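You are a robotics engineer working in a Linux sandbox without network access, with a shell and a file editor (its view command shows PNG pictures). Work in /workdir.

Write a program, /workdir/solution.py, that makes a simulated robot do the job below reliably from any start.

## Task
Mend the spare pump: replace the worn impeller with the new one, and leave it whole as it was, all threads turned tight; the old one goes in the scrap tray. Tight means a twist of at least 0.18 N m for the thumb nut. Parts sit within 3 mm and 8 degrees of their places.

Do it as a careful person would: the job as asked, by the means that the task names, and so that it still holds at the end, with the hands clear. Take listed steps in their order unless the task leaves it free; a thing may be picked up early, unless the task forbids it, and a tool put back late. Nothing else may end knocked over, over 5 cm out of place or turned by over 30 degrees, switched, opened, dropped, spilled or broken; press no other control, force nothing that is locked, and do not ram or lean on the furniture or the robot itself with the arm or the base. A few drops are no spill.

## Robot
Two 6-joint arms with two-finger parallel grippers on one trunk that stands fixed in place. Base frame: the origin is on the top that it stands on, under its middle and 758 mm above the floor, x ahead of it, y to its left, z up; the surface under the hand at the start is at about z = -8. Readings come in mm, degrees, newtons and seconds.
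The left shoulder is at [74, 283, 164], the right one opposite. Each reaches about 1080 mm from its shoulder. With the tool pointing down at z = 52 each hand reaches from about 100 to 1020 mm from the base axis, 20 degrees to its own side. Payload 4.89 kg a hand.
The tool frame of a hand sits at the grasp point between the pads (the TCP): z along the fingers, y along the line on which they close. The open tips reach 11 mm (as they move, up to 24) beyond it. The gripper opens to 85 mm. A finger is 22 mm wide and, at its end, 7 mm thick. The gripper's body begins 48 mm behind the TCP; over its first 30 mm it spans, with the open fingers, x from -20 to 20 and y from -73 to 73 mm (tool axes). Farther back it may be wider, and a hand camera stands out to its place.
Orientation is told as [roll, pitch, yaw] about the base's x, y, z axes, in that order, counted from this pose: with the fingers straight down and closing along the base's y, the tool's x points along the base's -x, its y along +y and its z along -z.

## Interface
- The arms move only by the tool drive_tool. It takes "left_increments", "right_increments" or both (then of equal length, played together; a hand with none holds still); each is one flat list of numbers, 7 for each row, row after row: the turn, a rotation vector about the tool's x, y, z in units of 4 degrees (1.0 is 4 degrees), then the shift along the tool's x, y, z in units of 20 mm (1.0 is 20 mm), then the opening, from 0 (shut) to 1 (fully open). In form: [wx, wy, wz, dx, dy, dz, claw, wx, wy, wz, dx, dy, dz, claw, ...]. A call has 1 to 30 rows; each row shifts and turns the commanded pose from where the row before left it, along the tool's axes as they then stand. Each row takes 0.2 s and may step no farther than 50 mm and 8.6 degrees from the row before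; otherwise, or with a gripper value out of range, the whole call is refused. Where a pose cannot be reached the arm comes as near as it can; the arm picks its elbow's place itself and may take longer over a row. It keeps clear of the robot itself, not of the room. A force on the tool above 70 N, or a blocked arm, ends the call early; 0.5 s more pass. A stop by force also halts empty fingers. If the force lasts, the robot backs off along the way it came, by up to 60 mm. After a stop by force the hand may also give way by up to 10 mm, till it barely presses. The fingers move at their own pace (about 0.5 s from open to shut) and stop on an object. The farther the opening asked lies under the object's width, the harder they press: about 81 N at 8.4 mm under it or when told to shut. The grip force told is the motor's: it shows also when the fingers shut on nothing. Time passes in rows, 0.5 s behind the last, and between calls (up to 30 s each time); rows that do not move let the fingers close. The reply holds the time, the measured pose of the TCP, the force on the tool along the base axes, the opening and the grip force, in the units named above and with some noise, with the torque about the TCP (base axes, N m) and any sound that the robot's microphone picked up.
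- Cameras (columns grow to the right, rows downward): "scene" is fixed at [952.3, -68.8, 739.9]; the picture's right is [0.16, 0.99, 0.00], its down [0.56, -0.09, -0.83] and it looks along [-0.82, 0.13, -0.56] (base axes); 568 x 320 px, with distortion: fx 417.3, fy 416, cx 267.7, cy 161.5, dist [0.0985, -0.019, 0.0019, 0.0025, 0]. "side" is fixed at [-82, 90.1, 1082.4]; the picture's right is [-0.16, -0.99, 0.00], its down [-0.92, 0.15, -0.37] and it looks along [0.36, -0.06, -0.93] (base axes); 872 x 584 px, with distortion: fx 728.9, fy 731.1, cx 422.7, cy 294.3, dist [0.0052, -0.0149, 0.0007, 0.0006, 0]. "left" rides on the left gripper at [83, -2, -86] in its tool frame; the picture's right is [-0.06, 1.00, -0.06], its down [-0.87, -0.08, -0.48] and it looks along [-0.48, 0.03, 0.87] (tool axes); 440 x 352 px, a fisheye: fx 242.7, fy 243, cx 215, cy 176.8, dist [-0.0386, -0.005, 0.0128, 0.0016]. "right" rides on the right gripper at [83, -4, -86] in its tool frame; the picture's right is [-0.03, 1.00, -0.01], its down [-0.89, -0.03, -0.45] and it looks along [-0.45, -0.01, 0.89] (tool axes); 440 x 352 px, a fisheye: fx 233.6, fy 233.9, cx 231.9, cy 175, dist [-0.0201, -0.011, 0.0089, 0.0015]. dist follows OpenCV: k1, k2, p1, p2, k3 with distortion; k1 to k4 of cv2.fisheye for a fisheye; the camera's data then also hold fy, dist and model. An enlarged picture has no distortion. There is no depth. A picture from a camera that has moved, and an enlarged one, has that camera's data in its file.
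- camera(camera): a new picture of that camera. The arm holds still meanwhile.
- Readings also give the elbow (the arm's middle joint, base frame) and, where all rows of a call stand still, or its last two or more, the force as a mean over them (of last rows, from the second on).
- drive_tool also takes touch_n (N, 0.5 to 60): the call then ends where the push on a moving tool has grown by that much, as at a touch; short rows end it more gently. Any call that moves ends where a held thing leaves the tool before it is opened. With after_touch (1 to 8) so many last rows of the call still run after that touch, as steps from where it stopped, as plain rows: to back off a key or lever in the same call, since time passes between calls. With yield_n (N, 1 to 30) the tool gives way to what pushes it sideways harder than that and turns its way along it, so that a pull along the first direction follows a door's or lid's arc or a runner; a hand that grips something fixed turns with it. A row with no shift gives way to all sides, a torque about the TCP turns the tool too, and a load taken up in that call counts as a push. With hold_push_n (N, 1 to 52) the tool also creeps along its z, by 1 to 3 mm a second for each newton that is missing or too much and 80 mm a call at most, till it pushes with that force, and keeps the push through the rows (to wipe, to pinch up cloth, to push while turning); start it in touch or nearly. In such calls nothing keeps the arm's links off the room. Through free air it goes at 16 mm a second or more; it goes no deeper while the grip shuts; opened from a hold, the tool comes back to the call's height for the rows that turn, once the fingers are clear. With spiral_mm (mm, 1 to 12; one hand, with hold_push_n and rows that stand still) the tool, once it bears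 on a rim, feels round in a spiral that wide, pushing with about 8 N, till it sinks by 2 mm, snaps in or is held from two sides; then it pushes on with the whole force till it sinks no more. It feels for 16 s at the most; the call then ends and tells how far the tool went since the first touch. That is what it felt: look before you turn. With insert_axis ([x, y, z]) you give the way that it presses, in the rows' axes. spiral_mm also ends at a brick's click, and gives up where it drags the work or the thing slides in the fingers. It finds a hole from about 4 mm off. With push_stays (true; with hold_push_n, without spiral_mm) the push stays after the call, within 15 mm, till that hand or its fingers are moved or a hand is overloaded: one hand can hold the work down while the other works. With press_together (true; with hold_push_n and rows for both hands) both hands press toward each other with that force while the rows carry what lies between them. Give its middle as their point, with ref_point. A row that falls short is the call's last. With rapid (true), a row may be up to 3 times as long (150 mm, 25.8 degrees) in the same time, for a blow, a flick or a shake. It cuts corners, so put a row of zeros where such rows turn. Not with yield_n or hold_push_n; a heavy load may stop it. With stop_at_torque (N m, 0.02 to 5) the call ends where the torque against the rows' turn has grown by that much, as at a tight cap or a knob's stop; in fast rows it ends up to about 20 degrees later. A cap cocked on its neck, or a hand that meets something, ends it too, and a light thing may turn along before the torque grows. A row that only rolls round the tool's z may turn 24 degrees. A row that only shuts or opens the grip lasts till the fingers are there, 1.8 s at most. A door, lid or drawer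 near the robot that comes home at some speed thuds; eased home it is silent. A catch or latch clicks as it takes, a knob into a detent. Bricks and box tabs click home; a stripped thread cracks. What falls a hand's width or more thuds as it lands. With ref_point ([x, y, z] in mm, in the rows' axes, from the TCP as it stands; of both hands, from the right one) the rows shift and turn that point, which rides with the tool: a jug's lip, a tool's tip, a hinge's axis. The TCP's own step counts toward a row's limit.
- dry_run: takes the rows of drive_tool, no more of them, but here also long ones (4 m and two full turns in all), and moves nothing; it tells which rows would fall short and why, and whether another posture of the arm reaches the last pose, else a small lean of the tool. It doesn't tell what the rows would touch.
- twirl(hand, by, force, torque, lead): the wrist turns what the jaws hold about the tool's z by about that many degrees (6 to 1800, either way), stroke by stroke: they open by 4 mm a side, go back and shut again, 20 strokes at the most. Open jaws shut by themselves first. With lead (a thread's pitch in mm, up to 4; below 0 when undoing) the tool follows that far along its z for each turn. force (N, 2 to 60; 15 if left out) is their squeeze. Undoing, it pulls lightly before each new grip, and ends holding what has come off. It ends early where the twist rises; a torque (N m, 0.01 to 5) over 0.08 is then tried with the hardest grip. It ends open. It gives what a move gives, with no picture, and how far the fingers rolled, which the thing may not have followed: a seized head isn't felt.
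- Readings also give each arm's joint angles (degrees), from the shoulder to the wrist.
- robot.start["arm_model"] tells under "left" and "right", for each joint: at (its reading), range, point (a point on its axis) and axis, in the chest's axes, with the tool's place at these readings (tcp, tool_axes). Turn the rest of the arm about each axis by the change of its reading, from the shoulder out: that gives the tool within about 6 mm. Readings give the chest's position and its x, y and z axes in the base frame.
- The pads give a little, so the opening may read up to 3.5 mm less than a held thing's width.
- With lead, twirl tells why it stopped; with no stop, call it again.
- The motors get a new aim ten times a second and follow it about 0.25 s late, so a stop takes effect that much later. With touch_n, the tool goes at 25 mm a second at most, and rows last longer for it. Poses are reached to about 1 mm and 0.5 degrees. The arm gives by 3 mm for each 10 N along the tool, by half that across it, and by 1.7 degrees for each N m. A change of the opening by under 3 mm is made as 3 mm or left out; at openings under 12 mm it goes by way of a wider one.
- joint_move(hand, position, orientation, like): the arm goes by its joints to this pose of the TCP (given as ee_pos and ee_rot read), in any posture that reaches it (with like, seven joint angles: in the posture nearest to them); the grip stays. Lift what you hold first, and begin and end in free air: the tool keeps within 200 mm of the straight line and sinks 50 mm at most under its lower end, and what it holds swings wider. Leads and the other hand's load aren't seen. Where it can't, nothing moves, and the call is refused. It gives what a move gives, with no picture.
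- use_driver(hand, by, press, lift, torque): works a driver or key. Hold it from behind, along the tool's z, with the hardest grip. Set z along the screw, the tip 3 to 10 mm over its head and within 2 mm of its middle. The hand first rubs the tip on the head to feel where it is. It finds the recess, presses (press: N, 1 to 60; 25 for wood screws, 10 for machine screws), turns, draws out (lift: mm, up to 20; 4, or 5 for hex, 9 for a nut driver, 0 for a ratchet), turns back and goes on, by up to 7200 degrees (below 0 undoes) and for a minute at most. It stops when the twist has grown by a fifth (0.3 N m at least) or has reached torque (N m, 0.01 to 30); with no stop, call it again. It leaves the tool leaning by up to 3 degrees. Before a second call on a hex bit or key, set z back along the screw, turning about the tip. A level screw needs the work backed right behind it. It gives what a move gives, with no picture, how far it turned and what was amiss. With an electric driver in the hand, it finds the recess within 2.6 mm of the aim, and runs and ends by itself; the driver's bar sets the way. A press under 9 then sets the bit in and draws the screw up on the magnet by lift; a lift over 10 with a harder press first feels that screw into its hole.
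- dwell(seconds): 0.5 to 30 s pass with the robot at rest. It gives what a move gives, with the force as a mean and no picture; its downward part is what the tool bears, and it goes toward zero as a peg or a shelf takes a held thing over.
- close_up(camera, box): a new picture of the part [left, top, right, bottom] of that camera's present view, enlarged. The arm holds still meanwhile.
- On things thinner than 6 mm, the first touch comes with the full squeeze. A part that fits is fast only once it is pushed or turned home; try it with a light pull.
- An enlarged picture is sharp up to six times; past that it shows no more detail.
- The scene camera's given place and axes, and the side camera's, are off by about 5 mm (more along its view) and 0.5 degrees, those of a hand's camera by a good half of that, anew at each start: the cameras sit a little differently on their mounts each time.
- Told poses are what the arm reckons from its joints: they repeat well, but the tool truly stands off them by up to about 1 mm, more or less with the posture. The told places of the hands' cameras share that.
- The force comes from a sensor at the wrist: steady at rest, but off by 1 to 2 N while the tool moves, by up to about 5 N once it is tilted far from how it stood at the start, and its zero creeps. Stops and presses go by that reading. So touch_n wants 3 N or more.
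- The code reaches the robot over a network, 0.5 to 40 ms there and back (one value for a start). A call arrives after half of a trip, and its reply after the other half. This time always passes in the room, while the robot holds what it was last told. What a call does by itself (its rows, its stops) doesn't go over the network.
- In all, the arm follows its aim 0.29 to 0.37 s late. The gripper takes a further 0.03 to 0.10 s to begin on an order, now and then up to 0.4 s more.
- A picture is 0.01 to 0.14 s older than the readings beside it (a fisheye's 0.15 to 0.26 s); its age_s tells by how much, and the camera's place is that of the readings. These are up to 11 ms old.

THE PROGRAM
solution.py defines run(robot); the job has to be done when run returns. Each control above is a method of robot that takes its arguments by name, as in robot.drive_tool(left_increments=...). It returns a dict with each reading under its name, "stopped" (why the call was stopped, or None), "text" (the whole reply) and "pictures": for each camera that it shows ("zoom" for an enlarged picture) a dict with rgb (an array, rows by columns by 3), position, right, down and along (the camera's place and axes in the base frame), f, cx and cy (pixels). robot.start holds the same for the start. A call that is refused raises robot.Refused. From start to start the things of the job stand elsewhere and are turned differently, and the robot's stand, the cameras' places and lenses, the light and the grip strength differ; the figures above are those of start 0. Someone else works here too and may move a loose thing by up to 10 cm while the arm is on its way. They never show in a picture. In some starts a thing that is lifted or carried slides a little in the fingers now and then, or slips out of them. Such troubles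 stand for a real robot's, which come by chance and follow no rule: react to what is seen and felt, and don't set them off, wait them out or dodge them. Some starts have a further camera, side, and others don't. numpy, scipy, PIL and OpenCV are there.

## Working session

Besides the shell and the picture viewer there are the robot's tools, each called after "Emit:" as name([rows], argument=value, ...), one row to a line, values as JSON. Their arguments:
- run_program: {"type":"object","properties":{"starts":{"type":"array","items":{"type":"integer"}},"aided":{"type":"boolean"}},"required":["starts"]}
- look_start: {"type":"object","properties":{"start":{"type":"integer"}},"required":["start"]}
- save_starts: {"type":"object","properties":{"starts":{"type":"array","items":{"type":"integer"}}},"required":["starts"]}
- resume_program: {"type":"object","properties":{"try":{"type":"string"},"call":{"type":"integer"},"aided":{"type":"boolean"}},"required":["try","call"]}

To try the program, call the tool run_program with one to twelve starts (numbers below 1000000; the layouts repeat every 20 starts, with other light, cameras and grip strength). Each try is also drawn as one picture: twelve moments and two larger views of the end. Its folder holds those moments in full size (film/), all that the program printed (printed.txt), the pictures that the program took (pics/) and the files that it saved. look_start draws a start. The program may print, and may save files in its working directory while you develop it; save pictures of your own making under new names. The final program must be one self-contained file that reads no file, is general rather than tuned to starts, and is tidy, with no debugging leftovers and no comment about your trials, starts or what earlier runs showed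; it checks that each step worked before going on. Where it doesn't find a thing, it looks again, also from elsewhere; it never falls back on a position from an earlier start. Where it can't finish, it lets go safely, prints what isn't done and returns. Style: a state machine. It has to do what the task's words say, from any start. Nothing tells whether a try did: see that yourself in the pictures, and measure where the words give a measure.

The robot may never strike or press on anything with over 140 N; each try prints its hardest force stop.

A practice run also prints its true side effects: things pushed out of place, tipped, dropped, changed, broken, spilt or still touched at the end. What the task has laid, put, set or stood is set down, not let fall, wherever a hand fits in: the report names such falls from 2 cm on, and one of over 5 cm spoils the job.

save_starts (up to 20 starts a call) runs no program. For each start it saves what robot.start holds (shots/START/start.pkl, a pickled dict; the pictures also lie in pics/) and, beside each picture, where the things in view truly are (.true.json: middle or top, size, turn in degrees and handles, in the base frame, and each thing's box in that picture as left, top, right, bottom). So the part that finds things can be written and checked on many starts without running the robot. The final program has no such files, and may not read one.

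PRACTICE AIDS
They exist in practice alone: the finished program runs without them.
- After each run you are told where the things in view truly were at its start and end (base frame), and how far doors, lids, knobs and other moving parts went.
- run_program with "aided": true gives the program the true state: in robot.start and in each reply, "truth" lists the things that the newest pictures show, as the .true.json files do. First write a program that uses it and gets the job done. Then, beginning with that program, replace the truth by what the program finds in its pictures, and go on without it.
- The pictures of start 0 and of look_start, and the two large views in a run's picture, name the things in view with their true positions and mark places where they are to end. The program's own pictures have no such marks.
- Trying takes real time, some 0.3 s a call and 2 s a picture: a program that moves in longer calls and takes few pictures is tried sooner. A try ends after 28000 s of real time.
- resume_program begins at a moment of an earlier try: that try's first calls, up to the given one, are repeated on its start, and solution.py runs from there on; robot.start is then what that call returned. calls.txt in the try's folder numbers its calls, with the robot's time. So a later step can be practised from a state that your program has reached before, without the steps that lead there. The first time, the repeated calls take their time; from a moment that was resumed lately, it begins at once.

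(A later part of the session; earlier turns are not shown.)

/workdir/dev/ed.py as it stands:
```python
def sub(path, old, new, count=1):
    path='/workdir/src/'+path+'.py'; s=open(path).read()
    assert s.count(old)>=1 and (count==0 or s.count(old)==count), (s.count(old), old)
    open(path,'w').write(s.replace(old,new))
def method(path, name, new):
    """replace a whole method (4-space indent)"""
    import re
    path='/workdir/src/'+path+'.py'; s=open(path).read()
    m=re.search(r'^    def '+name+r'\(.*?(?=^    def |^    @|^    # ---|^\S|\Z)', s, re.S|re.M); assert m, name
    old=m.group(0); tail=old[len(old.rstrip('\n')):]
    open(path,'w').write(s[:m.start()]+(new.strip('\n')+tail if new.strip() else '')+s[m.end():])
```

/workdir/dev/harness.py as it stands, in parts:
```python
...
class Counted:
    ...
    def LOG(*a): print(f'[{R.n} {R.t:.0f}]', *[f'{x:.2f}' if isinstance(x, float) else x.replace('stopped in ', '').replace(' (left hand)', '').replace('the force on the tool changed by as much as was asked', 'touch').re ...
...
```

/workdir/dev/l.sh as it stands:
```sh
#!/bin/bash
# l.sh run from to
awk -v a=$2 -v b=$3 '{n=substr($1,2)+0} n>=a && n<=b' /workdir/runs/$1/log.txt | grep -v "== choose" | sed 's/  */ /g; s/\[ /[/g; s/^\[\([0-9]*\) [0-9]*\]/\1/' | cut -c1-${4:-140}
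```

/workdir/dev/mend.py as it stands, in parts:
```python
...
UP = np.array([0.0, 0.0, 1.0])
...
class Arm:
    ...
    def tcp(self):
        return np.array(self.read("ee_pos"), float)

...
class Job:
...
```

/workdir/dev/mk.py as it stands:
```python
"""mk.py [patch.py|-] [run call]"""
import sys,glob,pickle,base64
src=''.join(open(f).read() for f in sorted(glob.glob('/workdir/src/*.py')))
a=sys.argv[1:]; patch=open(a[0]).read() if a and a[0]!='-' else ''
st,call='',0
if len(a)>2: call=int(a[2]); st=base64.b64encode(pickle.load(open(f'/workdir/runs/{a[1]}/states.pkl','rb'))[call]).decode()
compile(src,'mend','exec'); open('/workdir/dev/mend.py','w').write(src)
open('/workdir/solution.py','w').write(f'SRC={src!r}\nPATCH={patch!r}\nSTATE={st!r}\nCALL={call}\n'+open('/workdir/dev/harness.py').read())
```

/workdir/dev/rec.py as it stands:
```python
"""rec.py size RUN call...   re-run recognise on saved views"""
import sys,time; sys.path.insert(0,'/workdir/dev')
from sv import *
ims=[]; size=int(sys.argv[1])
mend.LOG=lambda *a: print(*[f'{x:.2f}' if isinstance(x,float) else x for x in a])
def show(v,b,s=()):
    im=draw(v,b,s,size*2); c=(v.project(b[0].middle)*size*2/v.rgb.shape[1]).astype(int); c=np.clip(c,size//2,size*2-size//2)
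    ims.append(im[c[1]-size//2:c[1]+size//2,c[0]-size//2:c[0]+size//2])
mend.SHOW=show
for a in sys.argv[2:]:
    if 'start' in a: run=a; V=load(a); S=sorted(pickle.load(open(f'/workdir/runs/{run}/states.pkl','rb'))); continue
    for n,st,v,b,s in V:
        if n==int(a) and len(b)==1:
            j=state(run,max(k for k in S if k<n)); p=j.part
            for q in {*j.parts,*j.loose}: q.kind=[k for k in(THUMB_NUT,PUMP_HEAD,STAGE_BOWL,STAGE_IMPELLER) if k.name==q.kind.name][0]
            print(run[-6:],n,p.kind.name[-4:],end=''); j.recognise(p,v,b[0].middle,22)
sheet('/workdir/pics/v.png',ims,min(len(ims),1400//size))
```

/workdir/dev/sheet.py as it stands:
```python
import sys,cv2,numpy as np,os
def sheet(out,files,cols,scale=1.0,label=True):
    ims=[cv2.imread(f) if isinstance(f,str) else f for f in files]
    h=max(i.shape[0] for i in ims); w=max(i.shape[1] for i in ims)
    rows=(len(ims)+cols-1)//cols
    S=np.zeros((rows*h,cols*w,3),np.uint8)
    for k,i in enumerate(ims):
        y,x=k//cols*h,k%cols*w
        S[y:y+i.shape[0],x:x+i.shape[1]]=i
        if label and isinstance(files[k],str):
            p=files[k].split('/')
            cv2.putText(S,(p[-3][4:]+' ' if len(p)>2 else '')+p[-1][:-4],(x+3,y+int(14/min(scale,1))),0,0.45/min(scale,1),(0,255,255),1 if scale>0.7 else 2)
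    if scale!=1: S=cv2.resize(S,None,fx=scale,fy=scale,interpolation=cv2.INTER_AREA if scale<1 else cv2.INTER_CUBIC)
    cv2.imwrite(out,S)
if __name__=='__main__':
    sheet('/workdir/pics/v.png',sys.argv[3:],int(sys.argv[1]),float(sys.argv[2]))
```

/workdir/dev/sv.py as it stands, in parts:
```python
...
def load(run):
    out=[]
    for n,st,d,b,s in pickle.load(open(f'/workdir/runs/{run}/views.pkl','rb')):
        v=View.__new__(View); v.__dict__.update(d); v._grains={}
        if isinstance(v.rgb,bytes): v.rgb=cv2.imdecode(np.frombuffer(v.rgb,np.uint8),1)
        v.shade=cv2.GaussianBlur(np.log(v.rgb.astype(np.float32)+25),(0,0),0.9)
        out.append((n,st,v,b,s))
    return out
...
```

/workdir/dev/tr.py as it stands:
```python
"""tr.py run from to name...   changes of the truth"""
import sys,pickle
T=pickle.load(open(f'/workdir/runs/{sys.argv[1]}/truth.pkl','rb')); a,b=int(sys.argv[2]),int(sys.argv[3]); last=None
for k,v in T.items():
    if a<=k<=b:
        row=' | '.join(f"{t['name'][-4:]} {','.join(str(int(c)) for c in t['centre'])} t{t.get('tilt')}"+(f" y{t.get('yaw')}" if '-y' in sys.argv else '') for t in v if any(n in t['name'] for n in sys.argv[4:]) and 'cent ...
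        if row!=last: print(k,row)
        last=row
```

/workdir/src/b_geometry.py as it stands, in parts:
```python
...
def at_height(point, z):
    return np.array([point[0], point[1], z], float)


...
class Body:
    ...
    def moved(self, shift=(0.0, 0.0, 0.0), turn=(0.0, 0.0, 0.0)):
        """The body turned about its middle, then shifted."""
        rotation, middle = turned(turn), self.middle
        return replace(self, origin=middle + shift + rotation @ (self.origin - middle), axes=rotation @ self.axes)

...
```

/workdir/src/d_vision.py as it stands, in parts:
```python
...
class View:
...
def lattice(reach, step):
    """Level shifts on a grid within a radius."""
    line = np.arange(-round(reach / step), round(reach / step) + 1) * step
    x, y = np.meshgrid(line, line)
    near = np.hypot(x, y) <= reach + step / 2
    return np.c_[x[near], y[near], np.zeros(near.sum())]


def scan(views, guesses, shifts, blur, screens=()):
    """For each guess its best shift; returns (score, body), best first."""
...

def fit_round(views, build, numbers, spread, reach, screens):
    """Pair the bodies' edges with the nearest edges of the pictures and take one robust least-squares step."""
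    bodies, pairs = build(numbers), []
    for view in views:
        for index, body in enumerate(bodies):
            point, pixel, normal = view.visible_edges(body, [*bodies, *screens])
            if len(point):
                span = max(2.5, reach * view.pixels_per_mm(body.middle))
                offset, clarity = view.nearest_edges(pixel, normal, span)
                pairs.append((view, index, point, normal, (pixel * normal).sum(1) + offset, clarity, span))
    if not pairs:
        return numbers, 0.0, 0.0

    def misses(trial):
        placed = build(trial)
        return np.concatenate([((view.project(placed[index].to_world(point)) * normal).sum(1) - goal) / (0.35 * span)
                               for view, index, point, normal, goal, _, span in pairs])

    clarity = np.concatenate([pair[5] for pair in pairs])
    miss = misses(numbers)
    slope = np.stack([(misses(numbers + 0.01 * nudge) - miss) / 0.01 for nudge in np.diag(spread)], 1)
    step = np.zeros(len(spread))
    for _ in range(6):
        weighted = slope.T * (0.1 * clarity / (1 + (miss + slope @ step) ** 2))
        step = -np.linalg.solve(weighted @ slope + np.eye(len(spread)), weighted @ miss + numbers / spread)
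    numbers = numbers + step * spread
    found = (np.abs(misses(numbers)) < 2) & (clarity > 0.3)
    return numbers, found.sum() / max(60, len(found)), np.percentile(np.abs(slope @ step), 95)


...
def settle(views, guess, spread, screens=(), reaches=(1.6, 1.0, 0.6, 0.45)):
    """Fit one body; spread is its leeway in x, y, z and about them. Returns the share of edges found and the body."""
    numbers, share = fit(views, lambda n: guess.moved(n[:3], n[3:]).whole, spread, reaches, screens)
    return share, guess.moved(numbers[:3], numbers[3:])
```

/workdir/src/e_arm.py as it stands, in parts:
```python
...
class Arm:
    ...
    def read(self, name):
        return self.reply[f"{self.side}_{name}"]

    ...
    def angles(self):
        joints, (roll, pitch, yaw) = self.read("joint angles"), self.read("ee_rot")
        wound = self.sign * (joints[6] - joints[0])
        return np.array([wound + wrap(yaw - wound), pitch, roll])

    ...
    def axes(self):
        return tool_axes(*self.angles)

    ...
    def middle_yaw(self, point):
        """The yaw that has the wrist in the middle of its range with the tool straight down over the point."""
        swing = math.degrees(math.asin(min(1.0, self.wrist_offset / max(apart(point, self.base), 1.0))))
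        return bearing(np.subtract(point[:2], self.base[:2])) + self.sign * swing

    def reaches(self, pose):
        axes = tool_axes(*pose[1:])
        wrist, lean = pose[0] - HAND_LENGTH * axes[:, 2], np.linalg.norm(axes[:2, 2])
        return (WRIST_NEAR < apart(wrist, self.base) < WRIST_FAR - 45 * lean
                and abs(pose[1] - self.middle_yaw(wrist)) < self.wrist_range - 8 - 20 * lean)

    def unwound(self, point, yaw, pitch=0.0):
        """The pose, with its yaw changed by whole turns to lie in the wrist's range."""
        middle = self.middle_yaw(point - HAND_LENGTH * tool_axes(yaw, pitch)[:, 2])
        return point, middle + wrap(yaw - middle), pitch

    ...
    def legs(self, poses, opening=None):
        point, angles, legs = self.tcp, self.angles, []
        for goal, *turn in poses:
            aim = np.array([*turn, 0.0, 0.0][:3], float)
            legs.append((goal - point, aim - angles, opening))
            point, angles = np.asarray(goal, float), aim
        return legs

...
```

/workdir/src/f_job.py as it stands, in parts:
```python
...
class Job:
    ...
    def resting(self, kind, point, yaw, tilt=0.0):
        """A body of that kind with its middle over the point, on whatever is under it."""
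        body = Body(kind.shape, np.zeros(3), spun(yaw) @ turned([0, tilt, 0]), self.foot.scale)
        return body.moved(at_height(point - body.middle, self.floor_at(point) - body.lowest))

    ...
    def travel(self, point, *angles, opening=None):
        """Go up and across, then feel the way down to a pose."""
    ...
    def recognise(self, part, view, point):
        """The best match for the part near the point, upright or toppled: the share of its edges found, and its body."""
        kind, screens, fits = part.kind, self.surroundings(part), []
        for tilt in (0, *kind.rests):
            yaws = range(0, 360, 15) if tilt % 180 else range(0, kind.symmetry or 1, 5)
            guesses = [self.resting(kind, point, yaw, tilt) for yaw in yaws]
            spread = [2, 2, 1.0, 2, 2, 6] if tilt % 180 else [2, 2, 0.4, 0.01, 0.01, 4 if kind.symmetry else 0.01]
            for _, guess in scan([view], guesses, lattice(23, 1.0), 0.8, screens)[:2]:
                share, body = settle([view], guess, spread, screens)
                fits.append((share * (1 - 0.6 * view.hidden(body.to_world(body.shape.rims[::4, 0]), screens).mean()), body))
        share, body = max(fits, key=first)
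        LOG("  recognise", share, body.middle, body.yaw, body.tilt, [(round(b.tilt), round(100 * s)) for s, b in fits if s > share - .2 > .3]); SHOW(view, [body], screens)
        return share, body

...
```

Emit:
run_program(starts=[1,7,8,10], aided=true)

```text
start 1: the program ran to its end; ended at 631 s after 223 calls; force stops 0; side effects: wp nut1 on the floor; picture: runs/024_start1/film.png
truly, at the start (base frame, mm): spare pump foot middle [225.0, 33.0, 74.0], turned -84.0 degrees; impeller middle [237.0, 151.0, 19.0], turned -26.0 degrees; stage bowl middle [225.0, 33.0, 68.0], turned -84.0 degrees; stage bowl middle [225.0, 33.0, 97.0], turned -84.0 degrees; pump head middle [225.0, 32.0, 132.0], turned -84.0 degrees; thumb nut middle [219.0, 82.0, 141.0], turned -102.0 degrees; thumb nut middle [230.0, -17.0, 138.0], turned -84.0 degrees; scrap top [207.0, -237.0, 9.0], turned -8.0 degrees; spare pump leaflet middle [494.0, -213.0, 124.0], turned -92.0 degrees; sprats tin middle [510.0, 117.0, 47.0], turned -155.0 degrees; scrap tray middle [207.0, -237.0, 17.0], turned -8.0 degrees
truly, at the end (base frame, mm): spare pump foot middle [225.0, 33.0, 74.0], turned -84.0 degrees; impeller middle [237.0, 151.0, 19.0], turned -26.0 degrees; stage bowl middle [225.0, 33.0, 68.0], turned -84.0 degrees; stage bowl middle [225.0, 33.0, 96.0], turned -84.0 degrees; pump head middle [225.0, 33.0, 131.0], turned -84.0 degrees; thumb nut middle [300.0, -93.0, 14.0], turned 75.0 degrees; thumb nut middle [-1122.0, 1038.0, -689.0], turned 155.0 degrees; scrap top [207.0, -236.0, 9.0], turned -8.0 degrees; pump parts board middle [257.0, 74.0, 1.0], turned -92.0 degrees; sprats tin middle [510.0, 117.0, 47.0], turned -155.0 degrees; spare pump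 leaflet middle [509.0, -214.0, 124.0], turned -94.0 degrees
topple: the fingers met something on their way to the impeller
topple: the fingers met something on their way to the impeller
choose: the left hand did not get to [ 230. -110.  221.]: it fell short
topple: the thumb nut slipped out of the fingers
find_lost: the left hand did not get to [ 413. -101.  221.]: it fell short
topple: the left hand did not get to [421. -74. 221.]: it fell short
fetch: the hand was stopped on its way down: stopped in row 12 (left hand): the force on the tool changed by as much as was asked; the commanded pose now lies on the row's line, as far along as the tool got
choose: the hand was stopped on its way down: stopped in row 13 (left hand): the force on the tool changed by as much as was asked; the commanded pose now lies on the row's line, as far along as the tool got
choose: the hand was stopped on its way down: stopped in row 14 (left hand): the force on the tool changed by as much as was asked; the commanded pose now lies on the row's line, as far along as the tool got
choose: the hand was stopped on its way down: stopped in row 15 (left hand): the force on the tool changed by as much as was asked; the commanded pose now lies on the row's line, as far along as the tool got
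Not done
END ok 223

start 7: the program ran to its end; ended at 1025 s after 347 calls; force stops 0; side effects: none; picture: runs/024_start7/film.png
truly, at the start (base frame, mm): spare pump foot middle [276.0, -142.0, 68.0], turned -95.0 degrees; impeller middle [273.0, 144.0, 17.0], turned -77.0 degrees; stage bowl middle [275.0, -142.0, 62.0], turned -95.0 degrees; stage bowl middle [275.0, -142.0, 89.0], turned -95.0 degrees; pump head middle [275.0, -142.0, 121.0], turned -95.0 degrees; thumb nut middle [279.0, -92.0, 129.0], turned -83.0 degrees; thumb nut middle [271.0, -192.0, 127.0], turned -95.0 degrees; scrap top [203.0, -313.0, 8.0], turned -175.0 degrees; spare pump leaflet middle [512.0, -241.0, 124.0], turned -97.0 degrees; pump parts board middle [260.0, -21.0, 0.0], turned -93.0 degrees
truly, at the end (base frame, mm): spare pump foot middle [276.0, -142.0, 68.0], turned -95.0 degrees; impeller middle [278.0, 11.0, 24.0], turned -29.0 degrees; stage bowl middle [275.0, -142.0, 62.0], turned -94.0 degrees; impeller middle [276.0, -142.0, 85.0], turned -95.0 degrees; stage bowl middle [178.0, -16.0, 20.0], turned 134.0 degrees; pump head middle [276.0, 247.0, 26.0], turned -10.0 degrees; thumb nut middle [202.0, 83.0, 12.0], turned -117.0 degrees; thumb nut middle [300.0, 131.0, 12.0], turned 65.0 degrees; scrap top [203.0, -313.0, 8.0], turned -175.0 degrees; pump parts board middle [261.0, -21.0, 0.0], turned -93.0 degrees
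fetch: the fingers did not close on the impeller
fetch: the fingers did not close on the impeller
fetch: the impeller is out of reach
choose: the impeller is out of reach
END ok 347

start 8: the program ran to its end; ended at 922 s after 362 calls; force stops 0; side effects: none; picture: runs/024_start8/film.png
truly, at the start (base frame, mm): spare pump foot middle [347.0, 30.0, 67.0], turned -111.0 degrees; impeller middle [222.0, 211.0, 14.0], turned 19.0 degrees; stage bowl middle [346.0, 30.0, 61.0], turned -111.0 degrees; stage bowl middle [346.0, 30.0, 89.0], turned -111.0 degrees; pump head middle [346.0, 30.0, 122.0], turned -111.0 degrees; thumb nut middle [364.0, 76.0, 129.0], turned -111.0 degrees; thumb nut middle [329.0, -16.0, 129.0], turned -111.0 degrees; scrap top [330.0, -297.0, 5.0], turned -170.0 degrees; preserve jar middle [587.0, 298.0, 50.0], turned 22.0 degrees; spare pump leaflet middle [582.0, -168.0, 121.0], turned -84.0 degrees; starch bottle middle [493.0, 497.0, 109.0], turned -92.0 degrees; scrap tray middle [330.0, -297.0, 14.0], turned -170.0 degrees
truly, at the end (base frame, mm): spare pump foot middle [347.0, 30.0, 67.0], turned -111.0 degrees; impeller middle [249.0, 159.0, 14.0], turned 106.0 degrees; stage bowl middle [346.0, 30.0, 61.0], turned -111.0 degrees; impeller middle [346.0, 30.0, 85.0], turned -111.0 degrees; stage bowl middle [297.0, -123.0, 27.0], turned -159.0 degrees; pump head middle [296.0, 280.0, 23.0], turned -2.0 degrees; thumb nut middle [296.0, -96.0, 13.0], turned -154.0 degrees; thumb nut middle [396.0, -147.0, 9.0], turned -140.0 degrees; scrap top [331.0, -297.0, 5.0], turned -170.0 degrees; pump parts board middle [313.0, 12.0, -3.0], turned -80.0 degrees
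choose: the hand was stopped on its way down: stopped in row 11 (left hand): the force on the tool changed by as much as was asked; the commanded pose now lies on the row's line, as far along as the tool got
fetch: the thumb nut is out of reach
choose: the thumb nut is out of reach
choose: the thumb nut is out of reach
topple: the left hand did not get to [ 310. -138.  216.]: it fell short
fetch: the left hand did not get to [ 310. -132.  216.]: it fell short
fetch: the left hand did not get to [ 299. -129.  216.]: it fell short
choose: the left hand did not get to [ 310. -138.  216.]: it fell short
fetch: the stage bowl is out of reach
END ok 362

start 10: the program ran to its end; ended at 740 s after 251 calls; force stops 0; side effects: none; picture: runs/024_start10/film.png
truly, at the start (base frame, mm): spare pump foot middle [211.0, -24.0, 68.0], turned -145.0 degrees; impeller middle [186.0, 141.0, 15.0], turned -89.0 degrees; stage bowl middle [210.0, -23.0, 62.0], turned -145.0 degrees; stage bowl middle [210.0, -23.0, 90.0], turned -145.0 degrees; pump head middle [210.0, -23.0, 123.0], turned -145.0 degrees; thumb nut middle [248.0, 3.0, 131.0], turned 158.0 degrees; thumb nut middle [173.0, -50.0, 132.0], turned -127.0 degrees; scrap top [149.0, -280.0, 5.0], turned 87.0 degrees; spare pump leaflet middle [434.0, -240.0, 117.0], turned -91.0 degrees; light bulb box middle [516.0, 235.0, 40.0], turned -169.0 degrees
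truly, at the end (base frame, mm): spare pump foot middle [210.0, -24.0, 68.0], turned -145.0 degrees; impeller middle [283.0, 200.0, 15.0], turned 124.0 degrees; stage bowl middle [210.0, -24.0, 62.0], turned -145.0 degrees; impeller middle [210.0, -23.0, 86.0], turned -145.0 degrees; stage bowl middle [310.0, 303.0, 18.0], turned 152.0 degrees; pump head middle [202.0, 136.0, 24.0], turned -39.0 degrees; thumb nut middle [235.0, -150.0, 10.0], turned -32.0 degrees; thumb nut middle [285.0, -100.0, 10.0], turned -177.0 degrees; scrap top [149.0, -280.0, 5.0], turned 87.0 degrees; pump parts board middle [213.0, -1.0, -3.0], turned -93.0 degrees; spare pump leaflet middle [434.0, -240.0, 117.0], turned -91.0 degrees
END ok 251
```

```bash
cd /workdir; for s in 1 7 8 10; do dev/l.sh 024_start$s 1 22 170 | grep calib; done; dev/l.sh 024_start1 22 223 150 | grep -E "TRUE|TROUBLE|gap|put|== (fetch|topple)|heard" | cut -c1-125 | sed 's/thumb //'
```

```text
18 calib 0.86 [225.68 31.96 6.19] 96.18 0.28 [102.82 105.79] [-1.87 -1.49 6.08 0.09 -0.07 -0.11] [-0.24 2.91] -1.84 150.30
18 calib 0.87 [275.77 -142.14 4.19] 85.34 0.18 [104.64 98.41] [-1.91 0.21 -1.53 -0.32 0.05 -0.2 ] [-0.09 1.63] -0.81 139.30
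18 calib 0.86 [345.88 29.61 0.89] 69.16 0.06 [102.89 101.4 ] [-2.76 -0.1 -3.08 0.19 -0.05 0.15] [0.35 0.46] 0.06 142.90
18 calib 0.85 [210.42 -23.67 2.09] 35.05 0.13 [96.41 101.89] [-2.61 0.26 -3.57 0.04 0.03 0.04] [1.73 1.4 ] 0.18 143.70
24 == topple impeller
27 topple gap 22.79
30 TROUBLE the fingers met something on their way to the impeller
33 == topple impeller
36 topple gap 22.66
39 TROUBLE the fingers met something on their way to the impeller
46 TRUE seen impeller [237.0, 151.0, 19.0] 0 [238.29 150.58 19.98] 0.00
72 put [266.03 -98. 6.19] -0.14 0.60 [65.9 -0.2 -0.3]
73 == topple nut
76 topple gap 8.47
85 put [301.03 -93. 6.19] -0.85 82.61 [-96.3 49.3 -0.2]
87 TRUE toppled nut [303.0, -95.0, 18.0] 90 [300.75 -93.05 18.37] 82.61
97 TROUBLE the left hand did not get to [230. -110. 221.]: it fell short
103 TRUE seen nut [230.0, -97.0, 18.0] 90 [229.89 -98.27 19.16] 89.98
103 == fetch nut
114 put [301.03 -93. 6.19] -0.24 7.94 [-96.3 49.2 0.1]
119 TRUE seen nut [300.0, -93.0, 14.0] 0 [300.62 -93.2 14.8 ] 0.00
153 put [224.97 -108.15 6.19] -0.19 0.44 [61.7 -0.1 0. ]
154 == topple nut
157 topple gap 8.41
163 TROUBLE the nut slipped out of the fingers
165 ! {'heard': 'thud, thud'}
178 TROUBLE the left hand did not get to [413. -101. 221.]: it fell short
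180 == topple nut
190 TROUBLE the left hand did not get to [421. -74. 221.]: it fell short
208 TRUE seen spare pump leaflet [494.0, -213.0, 124.0] 0 [434.76 -209.76 9.62] 41.72
208 == fetch nut
210 TROUBLE the hand was stopped on its way down: row 12: touch
214 TROUBLE the hand was stopped on its way down: row 13: touch
218 TROUBLE the hand was stopped on its way down: row 14: touch
222 TROUBLE the hand was stopped on its way down: row 15: touch
```

```bash
cd /workdir && dev/l.sh 024_start10 22 400 150 | grep -E "TRUE|TROUBLE|put|heard" | cut -c1-105 | sed 's/thumb //; s/\.0//g' ; grep -n -i "short" runs/024_start[18]/calls.txt | head -5
```

```text
35 put [235.42 -148.67 29] 23.88 81.87 [-119.8 49. 0.2]
40 put [285.42 201.33 29] -0.86 81.82 [-124.1 48.9 -0.1]
42 TRUE toppled impeller [285, 198, 21] 90 [2863 200.83 20.89] 81.82
46 TRUE seen impeller [285, 198, 21] 90 [285.19 198.9 20.64] 90.37
56 put [235.42 -148.67 29] 31.63 8.25 [-120.1 49.1 -0.1]
61 put [285.42 201.33 29] 24 8.64 [-123.9 48.6 0. ]
66 TRUE seen impeller [283, 200, 15] 0 [2834 199.98 15.35] 00
92 put [240.58 -133.9 29] 0.64 0.50 [1.2 -0.2 -0.3]
105 put [235.58 -148.9 29] -0.43 82.29 [-104.3 49.2 0.8]
107 TRUE toppled nut [227, -148, 14] 90 [235.97 -148.68 13.89] 82.29
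111 TRUE seen nut [227, -148, 14] 90 [227.28 -148.88 14.25] 90.15
122 put [235.58 -148.9 29] 0.37 8.66 [-104.7 48.9 -0.2]
127 TRUE seen nut [235, -150, 10] 0 [234.87 -149.8 10.4 ] 00
151 put [180.56 86.13 29] 0.21 0.60 [-47.9 -0.2 -0.3]
164 put [285.56 -98.87 29] -0.80 82.55 [-127.5 49.4 -0.1]
166 TRUE toppled nut [279, -96, 14] 90 [285.99 -98.78 13.51] 82.55
173 TRUE seen nut [279, -96, 14] 90 [278.9 -96.49 14.16] 909
184 put [285.56 -98.87 29] 0.51 7.50 [-127.5 49.4 0.1]
189 TRUE seen nut [285, -100, 10] 0 [2856 -99.85 10.49] 00
201 put [200.56 136.13 29] -0.16 0.37 [-38.9 0. -0.1]
215 put [140.56 -153.87 29] 0.33 0.37 [-68.6 -0.2 0. ]
228 put [310.56 301.13 29] -0.14 81.83 [-86.8 48.9 -0.4]
230 TRUE toppled stage bowl [319, 300, 26] 90 [310.79 300.91 28.87] 81.83
234 TRUE seen stage bowl [319, 300, 26] 90 [318.45 299.32 26.7 ] 89.90
245 put [310.56 301.13 29] -02 7.66 [-86.3 49.1 0. ]
250 TRUE seen stage bowl [310, 303, 18] 0 [309.91 302.78 18.48] 00
```

```bash
cd /workdir && dev/l.sh 024_start1 157 178 150; python3 dev/tr.py 024_start1 159 168 nut;  python3 dev/tr.py 024_start1 85 97 nut | cut -c1-30 | tr '\n' ' '; echo; dev/l.sh 024_start7 22 400 150 | grep -E "TRUE|TROUBLE|heard|grip" | sed 's/thumb //; s/\.0\b//g; s/grip .*\] /grip /' | cut -c1-95 | head -42
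```

```text
157 recognise 0.88 [225.31 -107.85 14.85] -0.00 0.00 [(0, 88)]
157 topple gap 8.41
161 grip [0.19 0.67 0.04] [-1.4 0.23 1.5 ] 0.30 37.70
163 !! row 15: the held thing left the tool
163 TROUBLE the thumb nut slipped out of the fingers
163 == recover thumb nut
165 ! {'heard': 'thud, thud'}
165 == find_lost thumb nut
167 pump 5 0.93 [1.18 0.63 -0.04] -0.85
171 pump 5 0.85 [-0.1 -0.19 0.14] -0.13
171 on pump 0.18 [0.29 0.28 0.02] -0.00
171 askew 0.24 [-2.9 1.38 9.1 ] 4.96
173 search [323.04 123.61 14.7 ] [[428, -349], [431, -242], [428, -92], [305, -281], [475, 120], [249, 138]]
174 recognise 0.31 [253.52 114.1 18.84] 99.66 90.63 []
175 recognise 0.25 [281.69 -284.46 17.6 ] -90.62 42.82 []
176 recognise 0.48 [424.29 -96.74 10.94] 19.17 91.47 []
177 recognise 0.24 [495.31 107.87 10.92] -103.32 89.27 []
178 TROUBLE the left hand did not get to [413. -101. 221.]: it fell short
178 == recover thumb nut
159  nut 300,-93,14 t0 |  nut 225,-108,14 t0
162  nut 300,-93,14 t0 |  nut 325,131,209 t82
163  nut 300,-93,14 t0 |  nut 310,227,18 t74
164  nut 300,-93,14 t0 |  nut 159,278,18 t90
165  nut 300,-93,14 t0 |  nut -1120,1037,-689 t90
166  nut 300,-93,14 t0 |  nut -1122,1038,-689 t90
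85  nut 301,-92,18 t83 |  nut  86  nut 303,-95,18 t90 |  nut  89  nut 230,-97,18 t90 |  nut  
31 grip -0.73 80.60
38 TRUE toppled impeller [283, 8, 25] 90 [276.16 8.17 24.85] 82.36
54 TRUE seen impeller [283, 8, 25] 90 [282.49 7.11 24.17] 90.72
78 grip -41.23 72.10
78 TROUBLE the fingers did not close on the impeller
85 TRUE seen spare pump leaflet [514, -242, 124] 0 [416.02 -222.08 16.2 ] 59.08
91 grip -41.23 62.20
91 TROUBLE the fingers did not close on the impeller
98 TRUE seen spare pump leaflet [514, -242, 124] 0 [417.88 -216.45 16.33] 59.22
109 TROUBLE the impeller is out of reach
112 TROUBLE the impeller is out of reach
120 grip -0.55 81.60
150 grip 0.15 81.30
161 TRUE toppled nut [203, 83, 17] 90 [200.9 82.89 17.12] 82.03
165 TRUE seen nut [203, 83, 17] 90 [203.15 83.27 17.38] 89.91
171 grip 0.15 81.20
185 TRUE seen nut [202, 83, 12] 0 [202.26 83.16 12.17] 0.00
191 grip -0.35 81.40
223 grip 0.15 81.80
234 TRUE toppled nut [299, 131, 17] 90 [300.8 132.23 17.37] 82.09
241 TRUE seen nut [299, 131, 17] 90 [299.05 130.85 17.46] 89.78
247 grip 0.15 81.90
261 TRUE seen nut [300, 131, 12] 0 [300.54 131.09 12.25] 0.00
271 grip 0.44 80.80
288 grip 0.21 81.20
307 grip -0.29 81.10
318 TRUE toppled stage bowl [170, -10, 31] 90 [175.57 -17.56 32.85] 82.12
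325 TRUE seen stage bowl [170, -10, 31] 90 [170.55 -10.41 31.37] 89.76
331 grip -0.29 81.10
346 TRUE seen stage bowl [178, -16, 20] 0 [177.83 -16.11 20.4 ] 0.00
```

```bash
cd /workdir && dev/l.sh 024_start7 38 78 150 | grep -E "recog|search" | sed 's/\.[0-9]* / /2g' | cut -c1-120; python3 dev/sv.py 5 280 024_start7 41 44 45 53 57 75 024_start10 45 233 024_start1 207 176
```

```text
41 recognise 0.53 [282 6 24.44] -24 89 [(55, 35), (56, 33), (90, 53), (89, 40), (135, 38), (134, 37)]
44 recognise 0.47 [282 6 24.39] -133 90 []
46 search [282.08 6 24.44] [[436, -242], [282, -7], [62, 2], [434, -104], [442, -408]]
47 recognise 0.61 [277 -0 24 ] -117 88 [(91, 55), (89, 61)]
48 recognise 0.39 [440 -92 16 ] -30 58 []
49 recognise 0.36 [61 -0 11.88] -178 135 []
50 recognise 0.38 [432 -243 16.65] -3 58 []
53 recognise 0.52 [282 7 24.17] -80 90 [(91, 52), (90, 35)]
57 recognise 0.42 [282 6 24.56] 2 89 []
59 search [282.49 7 24.17] [[436, -243], [436, -401], [282, 0], [63, 2], [435, -105]]
60 recognise 0.57 [276 -0 25.01] -111 89 [(89, 57), (91, 56)]
61 recognise 0.44 [440 -92 16.54] -28 58 []
62 recognise 0.44 [60 -21 16.65] 165 56 []
63 recognise 0.39 [432 -238 16.26] -4 58 []
66 recognise 0.49 [282 6 24.34] -78 90 []
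68 search [254.18 -22.33] [[428, -354], [436, -240], [282, -6], [62, -3], [434, -106]]
69 recognise 0.61 [282 7 24.37] 31 89 [(90, 61)]
70 recognise 0.49 [433 -90 16.62] -12 56 []
71 recognise 0.36 [63 -9 16.53] 178 57 []
72 recognise 0.62 [413 -230 16.46] -10 59 [(60, 62)]
75 recognise 0.63 [415 -218 16.46] -8 58 [(59, 63)]
```

View /workdir/pics/v.png

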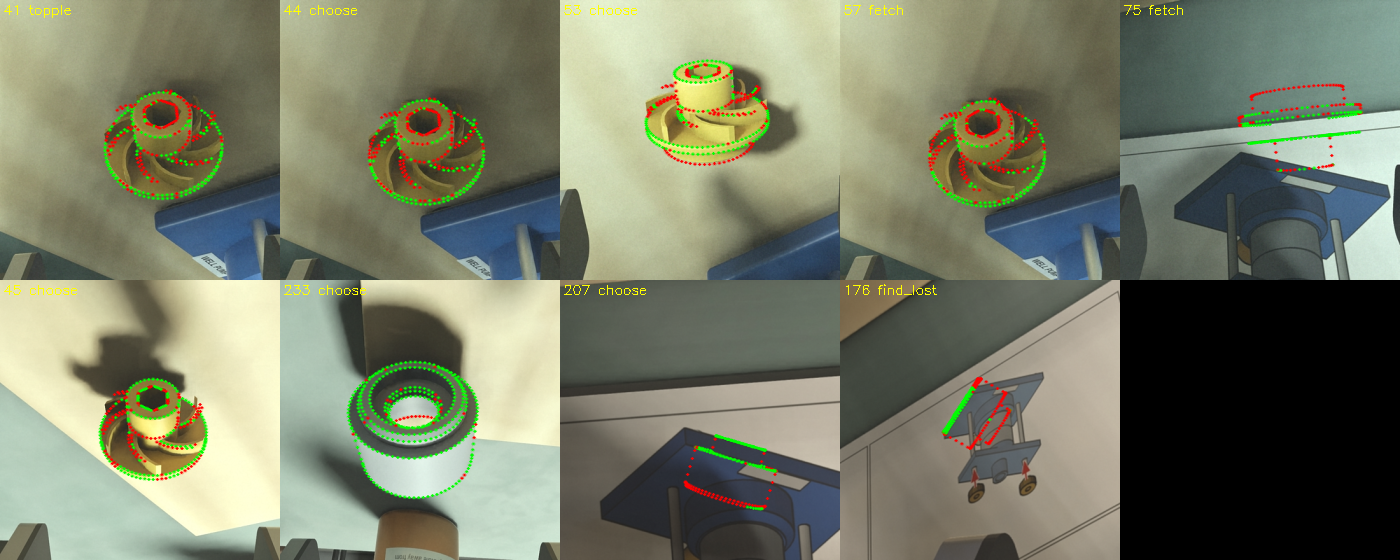

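```bash
cd /workdir && cat > /tmp/e.py <<'E'
import sys; sys.path.insert(0,'/workdir/dev')
from ed import *
sub('d_vision','''    found = (np.abs(misses(numbers)) < 2) & (clarity > 0.3)
    return numbers, found.sum() / max(60, len(found)), np.percentile(np.abs(slope @ step), 95)
''','''    found = (np.abs(misses(numbers)) < 2) & (clarity > 0.3)
    return numbers, share_found(np.vstack([pair[3] for pair in pairs]), found), np.percentile(np.abs(slope @ step), 95)
''')
sub('d_vision','''def fit_round(''','''def share_found(normals, found):
    """The share of the edges that was found, taken over all directions: parallel lines alone count for nothing."""
    some, every = (np.linalg.det(chosen.T @ chosen) for chosen in (normals[found], normals))
    return math.sqrt(max(some, 0.0) / max(every, 900.0))


def fit_round(''')
sub('f_job','''                share, body = settle([view], guess, spread, screens)
                fits.append''','''                if tilt % 180:
                    rolled = [guess.moved(turn=roll * guess.axes[:, 2]).moved(turn=turn * UP)
                              for roll in rolls for turn in (-5, 0, 5)]
                    guess = scan([view], rolled, lattice(2, 0.5), 0.5, screens)[0][1]
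                share, body = settle([view], guess, spread, screens)
                fits.append''')
sub('f_job','''        for tilt in (0, *kind.rests):
            yaws = range(0, 360, 15) if tilt % 180 else range(0, kind.symmetry or 1, 5)
            guesses = [self.resting(kind, point, yaw, tilt) for yaw in yaws]
''','''        rolls = range(0, kind.symmetry or 1, 5)
        for tilt in (0, *kind.rests):
            guesses = [self.resting(kind, point, yaw, tilt) for yaw in (range(0, 360, 15) if tilt % 180 else rolls)]
''')
E
python3 /tmp/e.py; cat > dev/p_dry.py <<'E'
def survey(self):
    arm=self.arm; import re,pickle; out=[]
    for p in ((300,-130,220),(300,150,220),(190,250,220),(260,-300,220)):
        p=np.array(p,float); self.travel(at_height(p,300),arm.middle_yaw(p))
        for z in (220,35):
          for pitch in (-33,49):
            line=''
            for turn in range(-150,181,30):
                pose=arm.unwound(at_height(p,z),arm.middle_yaw(p)+turn,pitch)
                rows=arm.rows(*arm.legs([(p,*pose[1:]),pose]),step=60,turn=20)
                r=arm.robot.dry_run(left_increments=[round(float(x),5) for row in rows for x in row])
                t=r.get('left hand would fall short'); out.append((pose,t))
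                if t or not arm.reaches(pose): line+=f" {turn}{'' if arm.reaches(pose) else 'x'}:"+(re.sub(r'row \d+: |the |would ','',t[t.index('(')+1:].split(';')[0])[:26] if t else 'ok')
            LOG(p[:2],z,pitch,line)
    pickle.dump(out,open('dry.pkl','wb'))
Job.survey=survey
E
python3 dev/mk.py dev/p_dry.py; python3 dev/rec.py 280 024_start7 44 53 57 72 75 024_start10 45 024_start1 207 176 023_start1 84 96 018_start4 245 248 250 | sed 's/  */ /g; s/recognise //' | cut -c1-130
```

```text
start7 44 llerTraceback (most recent call last):
  File "/workdir/dev/rec.py", line 16, in <module>
    print(run[-6:],n,p.kind.name[-4:],end=''); j.recognise(p,v,b[0].middle,22)
                                               ~~~~~~~~~~~^^^^^^^^^^^^^^^^^^^^
TypeError: Job.recognise() takes 4 positional arguments but 5 were given
```

Emit:
run_program(starts=[16], aided=true)

```text
start 16: the program ran to its end; ended at 24 s after 197 calls; force stops 0; side effects: none; picture: runs/025_start16/film.png
truly, at the start (base frame, mm): spare pump foot middle [381.0, -134.0, 60.0], turned -92.0 degrees; stage bowl middle [381.0, -134.0, 55.0], turned -92.0 degrees; impeller middle [338.0, 82.0, 11.0], turned 179.0 degrees; stage bowl middle [381.0, -134.0, 80.0], turned -92.0 degrees; pump head middle [381.0, -133.0, 111.0], turned -92.0 degrees; thumb nut middle [382.0, -88.0, 118.0], turned -92.0 degrees; thumb nut middle [379.0, -180.0, 118.0], turned 50.0 degrees; scrap top [318.0, -283.0, 2.0], turned -84.0 degrees; spare pump leaflet middle [591.0, -199.0, 114.0], turned -83.0 degrees; pump parts board middle [308.0, 1.0, -5.0], turned -80.0 degrees
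truly, at the end (base frame, mm): spare pump foot middle [381.0, -134.0, 60.0], turned -92.0 degrees; stage bowl middle [381.0, -134.0, 55.0], turned -92.0 degrees; impeller middle [338.0, 82.0, 11.0], turned 179.0 degrees; stage bowl middle [381.0, -134.0, 80.0], turned -92.0 degrees; pump head middle [381.0, -133.0, 111.0], turned -92.0 degrees; thumb nut middle [382.0, -88.0, 118.0], turned -92.0 degrees; thumb nut middle [379.0, -180.0, 118.0], turned 50.0 degrees; scrap top [318.0, -283.0, 2.0], turned -84.0 degrees; scrap tray middle [318.0, -283.0, 11.0], turned -84.0 degrees; spare pump leaflet middle [591.0, -199.0, 114.0], turned -83.0 degrees; pump parts board middle [308.0, 1.0, -5.0], turned -80.0 degrees
END ok 197
```

```bash
cd /workdir && cut -d' ' -f3- runs/025_start16/log.txt | cut -c1-260
```

```text
== clear_way impeller
== survey impeller
[ 300. -130.] 220 -33  -150x:ok 150x:ok 180x:joint 6 at its end (1 is a
[ 300. -130.] 220 49  180x:joint 6 at its end (1 is a
[ 300. -130.] 35 -33  -150x:ok 150x:ok 180x:joint 6 at its end (1 is a
[ 300. -130.] 35 49  180x:joint 6 at its end (1 is a
[300. 150.] 220 -33  -150x:ok -30x:ok 0x:ok 150x:ok 180x:joint 6 at its end (1 is a
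[300. 150.] 220 49  120x:ok 150x:ok 180x:joint 6 at its end (1 is a
[300. 150.] 35 -33  -150x:ok -30x:arm meet robot's body 0x:arm meet robot's body 150x:ok 180x:joint 6 at its end (1 is a
[300. 150.] 35 49  120x:arm meet robot's body 150x:arm meet robot's body 180x:joint 6 at its end (1 is a
[190. 250.] 220 -33  -150x:ok -120x:arm meet robot's body -90x:arm meet robot's body -60x:arm can't take that pose f -30x:arm can't take that pose f 0x:ok 30x:ok 150x:ok 180x:joint 6 at its end (1 is a
[190. 250.] 220 49  -150x:ok 60:arm meet robot's body 90x:arm meet robot's body 120x:arm meet robot's body 150x:arm meet robot's body 180x:arm meet robot's body
[190. 250.] 35 -33  -150x:ok -120x:arm meet robot's body -90x:arm meet robot's body -60x:arm can't take that pose f -30x:arm can't take that pose f 0x:arm meet robot's body 30x:arm meet robot's body 150x:ok 180x:joint 6 at its end (1 is a
[190. 250.] 35 49  -150x:arm meet robot's body 60:arm meet robot's body 90x:arm meet robot's body 120x:arm meet robot's body 150x:arm meet robot's body 180x:arm meet robot's body
[ 260. -300.] 220 -33  -150x:ok 120x:ok 150x:arm meet robot's body 180x:joint 3 at its end (1 is a
[ 260. -300.] 220 49  -60x:joint 3 at its end (1 is a -30x:joint 3 at its end (1 is a 0x:joint 3 at its end (1 is a 30x:joint 3 at its end (1 is a 60x:ok 180x:joint 6 at its end (1 is a
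[ 260. -300.] 35 -33  -150x:ok 90:arm meet other arm 120x:arm meet other arm 150x:arm meet robot's body 180x:joint 3 at its end (1 is a
[ 260. -300.] 35 49  -90:arm meet other arm -60x:joint 3 at its end (1 is a -30x:joint 3 at its end (1 is a 0x:joint 3 at its end (1 is a 30x:joint 3 at its end (1 is a 60x:ok 180x:joint 6 at its end (1 is a
```

```bash
cd /workdir && sed -i 's/b\[0\].middle,22)/b[0].middle)/' dev/rec.py; python3 dev/rec.py 280 024_start7 44 53 57 72 75 024_start10 45 024_start1 207 176 023_start1 84 96 018_start4 245 248 250 | sed 's/  */ /g; s/recognise //' | cut -c1-130;  dev/l.sh 024_start8 22 400 150 | grep -E "TRUE|TROUBLE|heard|put" | sed 's/thumb //; s/\.0\b//g' | cut -c1-95 | tail -26; python3 - <<'E'
import sys; sys.path.insert(0,'/workdir/dev')
from sv import *
S=pickle.load(open('/workdir/runs/024_start8/states.pkl','rb'))
for run in('024_start8','024_start1'):
  S=pickle.load(open(f'/workdir/runs/{run}/states.pkl','rb'))
  for k in S:
    j,n=pickle.loads(S[k])
    if n=='recover': a=j.arm; print(k,a.tcp.round(),a.angles.round(),np.round(a.read('joint angles')),[v[:60] for kk,v in a.reply.items() if isinstance(v,str) and kk not in('text','stopped')])
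E
```

```text
start7 44 ller 0.72 [282.5 6.94 24.6 ] 151.39 91.07 [(91, 72)]
start7 53 ller 0.65 [282.51 7.11 24.33] 151.17 91.00 [(91, 65)]
start7 57 ller 0.67 [282.69 7.16 25.01] 150.84 90.88 [(91, 67)]
start7 72 ller 0.28 [ 415.21 -220.25 16.53] 53.93 58.98 []
start7 75 ller 0.30 [ 434.9 -227.39 16.44] 44.08 55.16 []
tart10 45 ller 0.74 [285.1 198.84 20.83] -30.71 90.85 [(91, 74), (90, 61)]
start1 207 nut 0.40 [ 454.91 -219.57 10.4 ] 86.87 90.12 []
start1 176 nut 0.35 [428.4 -95.06 9.52] 29.25 45.34 []
start1 84 nut 0.54 [341.51 117.02 18.8 ] -134.42 90.05 [(90, 54), (92, 51)]
start1 96 nut 0.60 [342.26 117.98 18.66] -134.52 90.02 [(90, 60)]
start4 245 nut 0.21 [318.89 -8.71 18.97] -101.78 90.27 []
start4 248 nut 0.76 [386.98 169.02 14.64] -0.00 0.00 [(0, 76), (180, 74)]
start4 250 nut 0.82 [387.61 169.09 14.65] 180.00 180.00 [(0, 64), (180, 82)]
123 TRUE seen spare pump leaflet [633, -162, 121] 0 [545.04 -153.99 5.66] 90.38
132 TROUBLE the nut is out of reach
134 TROUBLE the nut is out of reach
136 TROUBLE the nut is out of reach
167 put [305.99 -100.44 0.89] 25.37 0.36 [38.8 0. -0.2]
172 put [325.99 189.56 0.89] 1.00 0.17 [-18.2 -0.3 -0.1]
184 put [295.99 -95.44 0.89] 24.54 82.19 [-67. 49.4 -0.2]
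189 put [395.99 -145.44 0.89] -0.20 81.73 [-122.8 48.9 -0.2]
191 TRUE toppled nut [398, -148, 14] 90 [395.99 -145.23 13.73] 81.73
198 TRUE seen nut [398, -148, 14] 90 [397.2 -149.25 13.7 ] 90.18
208 put [295.99 -95.44 0.89] 23.68 8.61 [-66.7 48.9 -0.1]
213 put [395.99 -145.44 0.89] 0.32 8.81 [-122.5 48.7 0.1]
218 TRUE seen nut [396, -147, 9] 0 [395.66 -146.65 9.11] 0.00
230 put [295.99 279.56 0.89] 0.60 0.39 [-1.6 0.9 0. ]
243 put [305.99 -120.44 0.89] 23.80 0.18 [-52.7 0.1 0. ]
248 put [345.99 179.56 0.89] 0.34 0.25 [-19.1 -5.9 -0.1]
261 put [295.99 -120.44 0.89] -0.30 82.04 [-68.2 49. -0.2]
263 TRUE toppled stage bowl [297, -123, 27] 90 [296.42 -121. 29.11] 82.04
279 TROUBLE the left hand did not get to [310. -138. 216.]: it fell short
285 TRUE seen stage bowl [297, -123, 27] 90 [296.32 -123.26 27.1 ] 89.93
301 TROUBLE the left hand did not get to [310. -132. 216.]: it fell short
307 TRUE seen stage bowl [297, -123, 27] 90 [297.34 -123.13 27.38] 90.31
326 TROUBLE the left hand did not get to [299. -129. 216.]: it fell short
344 TROUBLE the left hand did not get to [310. -138. 216.]: it fell short
350 TRUE seen stage bowl [297, -123, 27] 90 [296.09 -123.45 27.38] 89.89
359 TROUBLE the stage bowl is out of reach
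117 [ 539. -173.  127.] [-92.   0.  -0.] [ 41.  41.   0.  67. 107.  90. -51.] ['the force on the tool changed by as much as was asked; the c']
132 [ 608. -207.  246.] [-40.   0.   0.] [40. 52.  0. 28. 81. 90. -0.] []
134 [ 609. -207.  246.] [-40.   0.   0.] [40. 52.  0. 28. 81. 90.  0.] []
136 [ 609. -207.  246.] [-40.   0.   0.] [40. 52.  0. 28. 81. 90.  0.] []
279 [ 319. -134.  218.] [ 17. -20.   0.] [ 60.  17.   0.  93. 114. 109.  76.] []
301 [ 301. -135.  218.] [-163.  -20.   -0.] [  46.   18.    0.   88.   96.   72. -118.] []
326 [ 290. -107.  226.] [-68.  49.  -0.] [57. 43.  0. 50. 44. 98. -8.] []
344 [ 320. -136.  218.] [ 18. -20.   0.] [ 60.  17.   0.  92. 114. 109.  77.] []
359 [ 346. -190.  246.] [-54.   0.   0.] [54. 24.  0. 75. 99. 90. -0.] []
30 [241. 158.  46.] [-105.  -33.    0.] [   0.  -18.    0.  159.  131.   58. -108.] ["row 9 (row 9: the arm would meet the robot's body; short by "]
39 [240. 158.  46.] [-105.  -33.   -0.] [  -0.  -18.    0.  159.  131.   58. -108.] ["row 9 (row 9: the arm would meet the robot's body; short by "]
97 [232. -94. 226.] [ 81. -33.  -0.] [ 65.  24.   0.  76.  72. 108. 151.] []
163 [329. 149.  86.] [78. 49.  0.] [ -8.  -6.   0. 147. 119.  45.  61.] ['the held thing left the tool; the commanded pose is now the ']
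178 [428. -95. 227.] [ 19. -33.  -0.] [ 54.  19.   0.  95. 124. 121.  70.] []
190 [431. -76. 223.] [-13. -20.   0.] [ 45.  12.   0. 102. 131. 100.  30.] []
210 [ 435. -211.  122.] [-34.  -0.   0.] [ 49.  37.   0.  74. 111.  90.  14.] ['the force on the tool changed by as much as was asked; the c']
214 [ 436. -211.  116.] [-34.   0.  -0.] [ 49.  37.   0.  74. 111.  90.  14.] ['the force on the tool changed by as much as was asked; the c']
218 [ 436. -210.  108.] [-35.  -0.   0.] [ 49.  38.   0.  75. 113.  90.  14.] ['the force on the tool changed by as much as was asked; the c']
```

```bash
cd /workdir && dev/l.sh 024_start8 76 117 150 | grep -E "recog|search|TRUE|put" | sed 's/\.[0-9]* / /2g' | cut -c1-120 | tail -12; python3 dev/rec.py 280 024_start8 $(dev/l.sh 024_start8 76 117 | grep recog | tail -7 | cut -d' ' -f1) | sed 's/  */ /g; s/recognise //' | cut -c1-130
```

```text
91 put [306.01 -100 0.89] 0 0 [39 0 0.3]
95 recognise 0.73 [305 -100 9.29] -0 0 [(0, 73)]
104 put [296.01 -95 0.89] -0 82 [-67 49 0.1]
106 TRUE toppled thumb nut [295.0, -98.0, 14.0] 90 [296.32 -94 13.18] 82.41
109 recognise 0.41 [302 -108 13.53] -162 90 []
111 search [296.32 -94 13.18] [[541, -326], [528, -189], [296, -100], [528, -28], [474, -57]]
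112 recognise 0.46 [317 -102 13.59] 19 91 []
113 recognise 0.37 [486 -47 4.28] 14 43 []
114 recognise 0.49 [539 -174 5.46] -91 90 []
115 recognise 0.40 [540 -322 4.19] 63 44 []
start8 95 nut 0.73 [ 305.73 -100.26 9.29] -0.00 0.00 [(0, 73)]
start8 109 nut 0.38 [ 301.36 -116.42 8.98] 0.00 0.00 []
start8 112 nut 0.34 [ 296.96 -101.7 9.05] -180.00 180.00 []
start8 113 nut 0.46 [500.82 -46.51 1.05] 0.00 0.00 []
start8 114 nut 0.38 [ 544.38 -186.2 1.05] 180.00 180.00 []
start8 115 nut 0.39 [ 540.3 -322.27 4.1 ] 65.05 44.24 []
```

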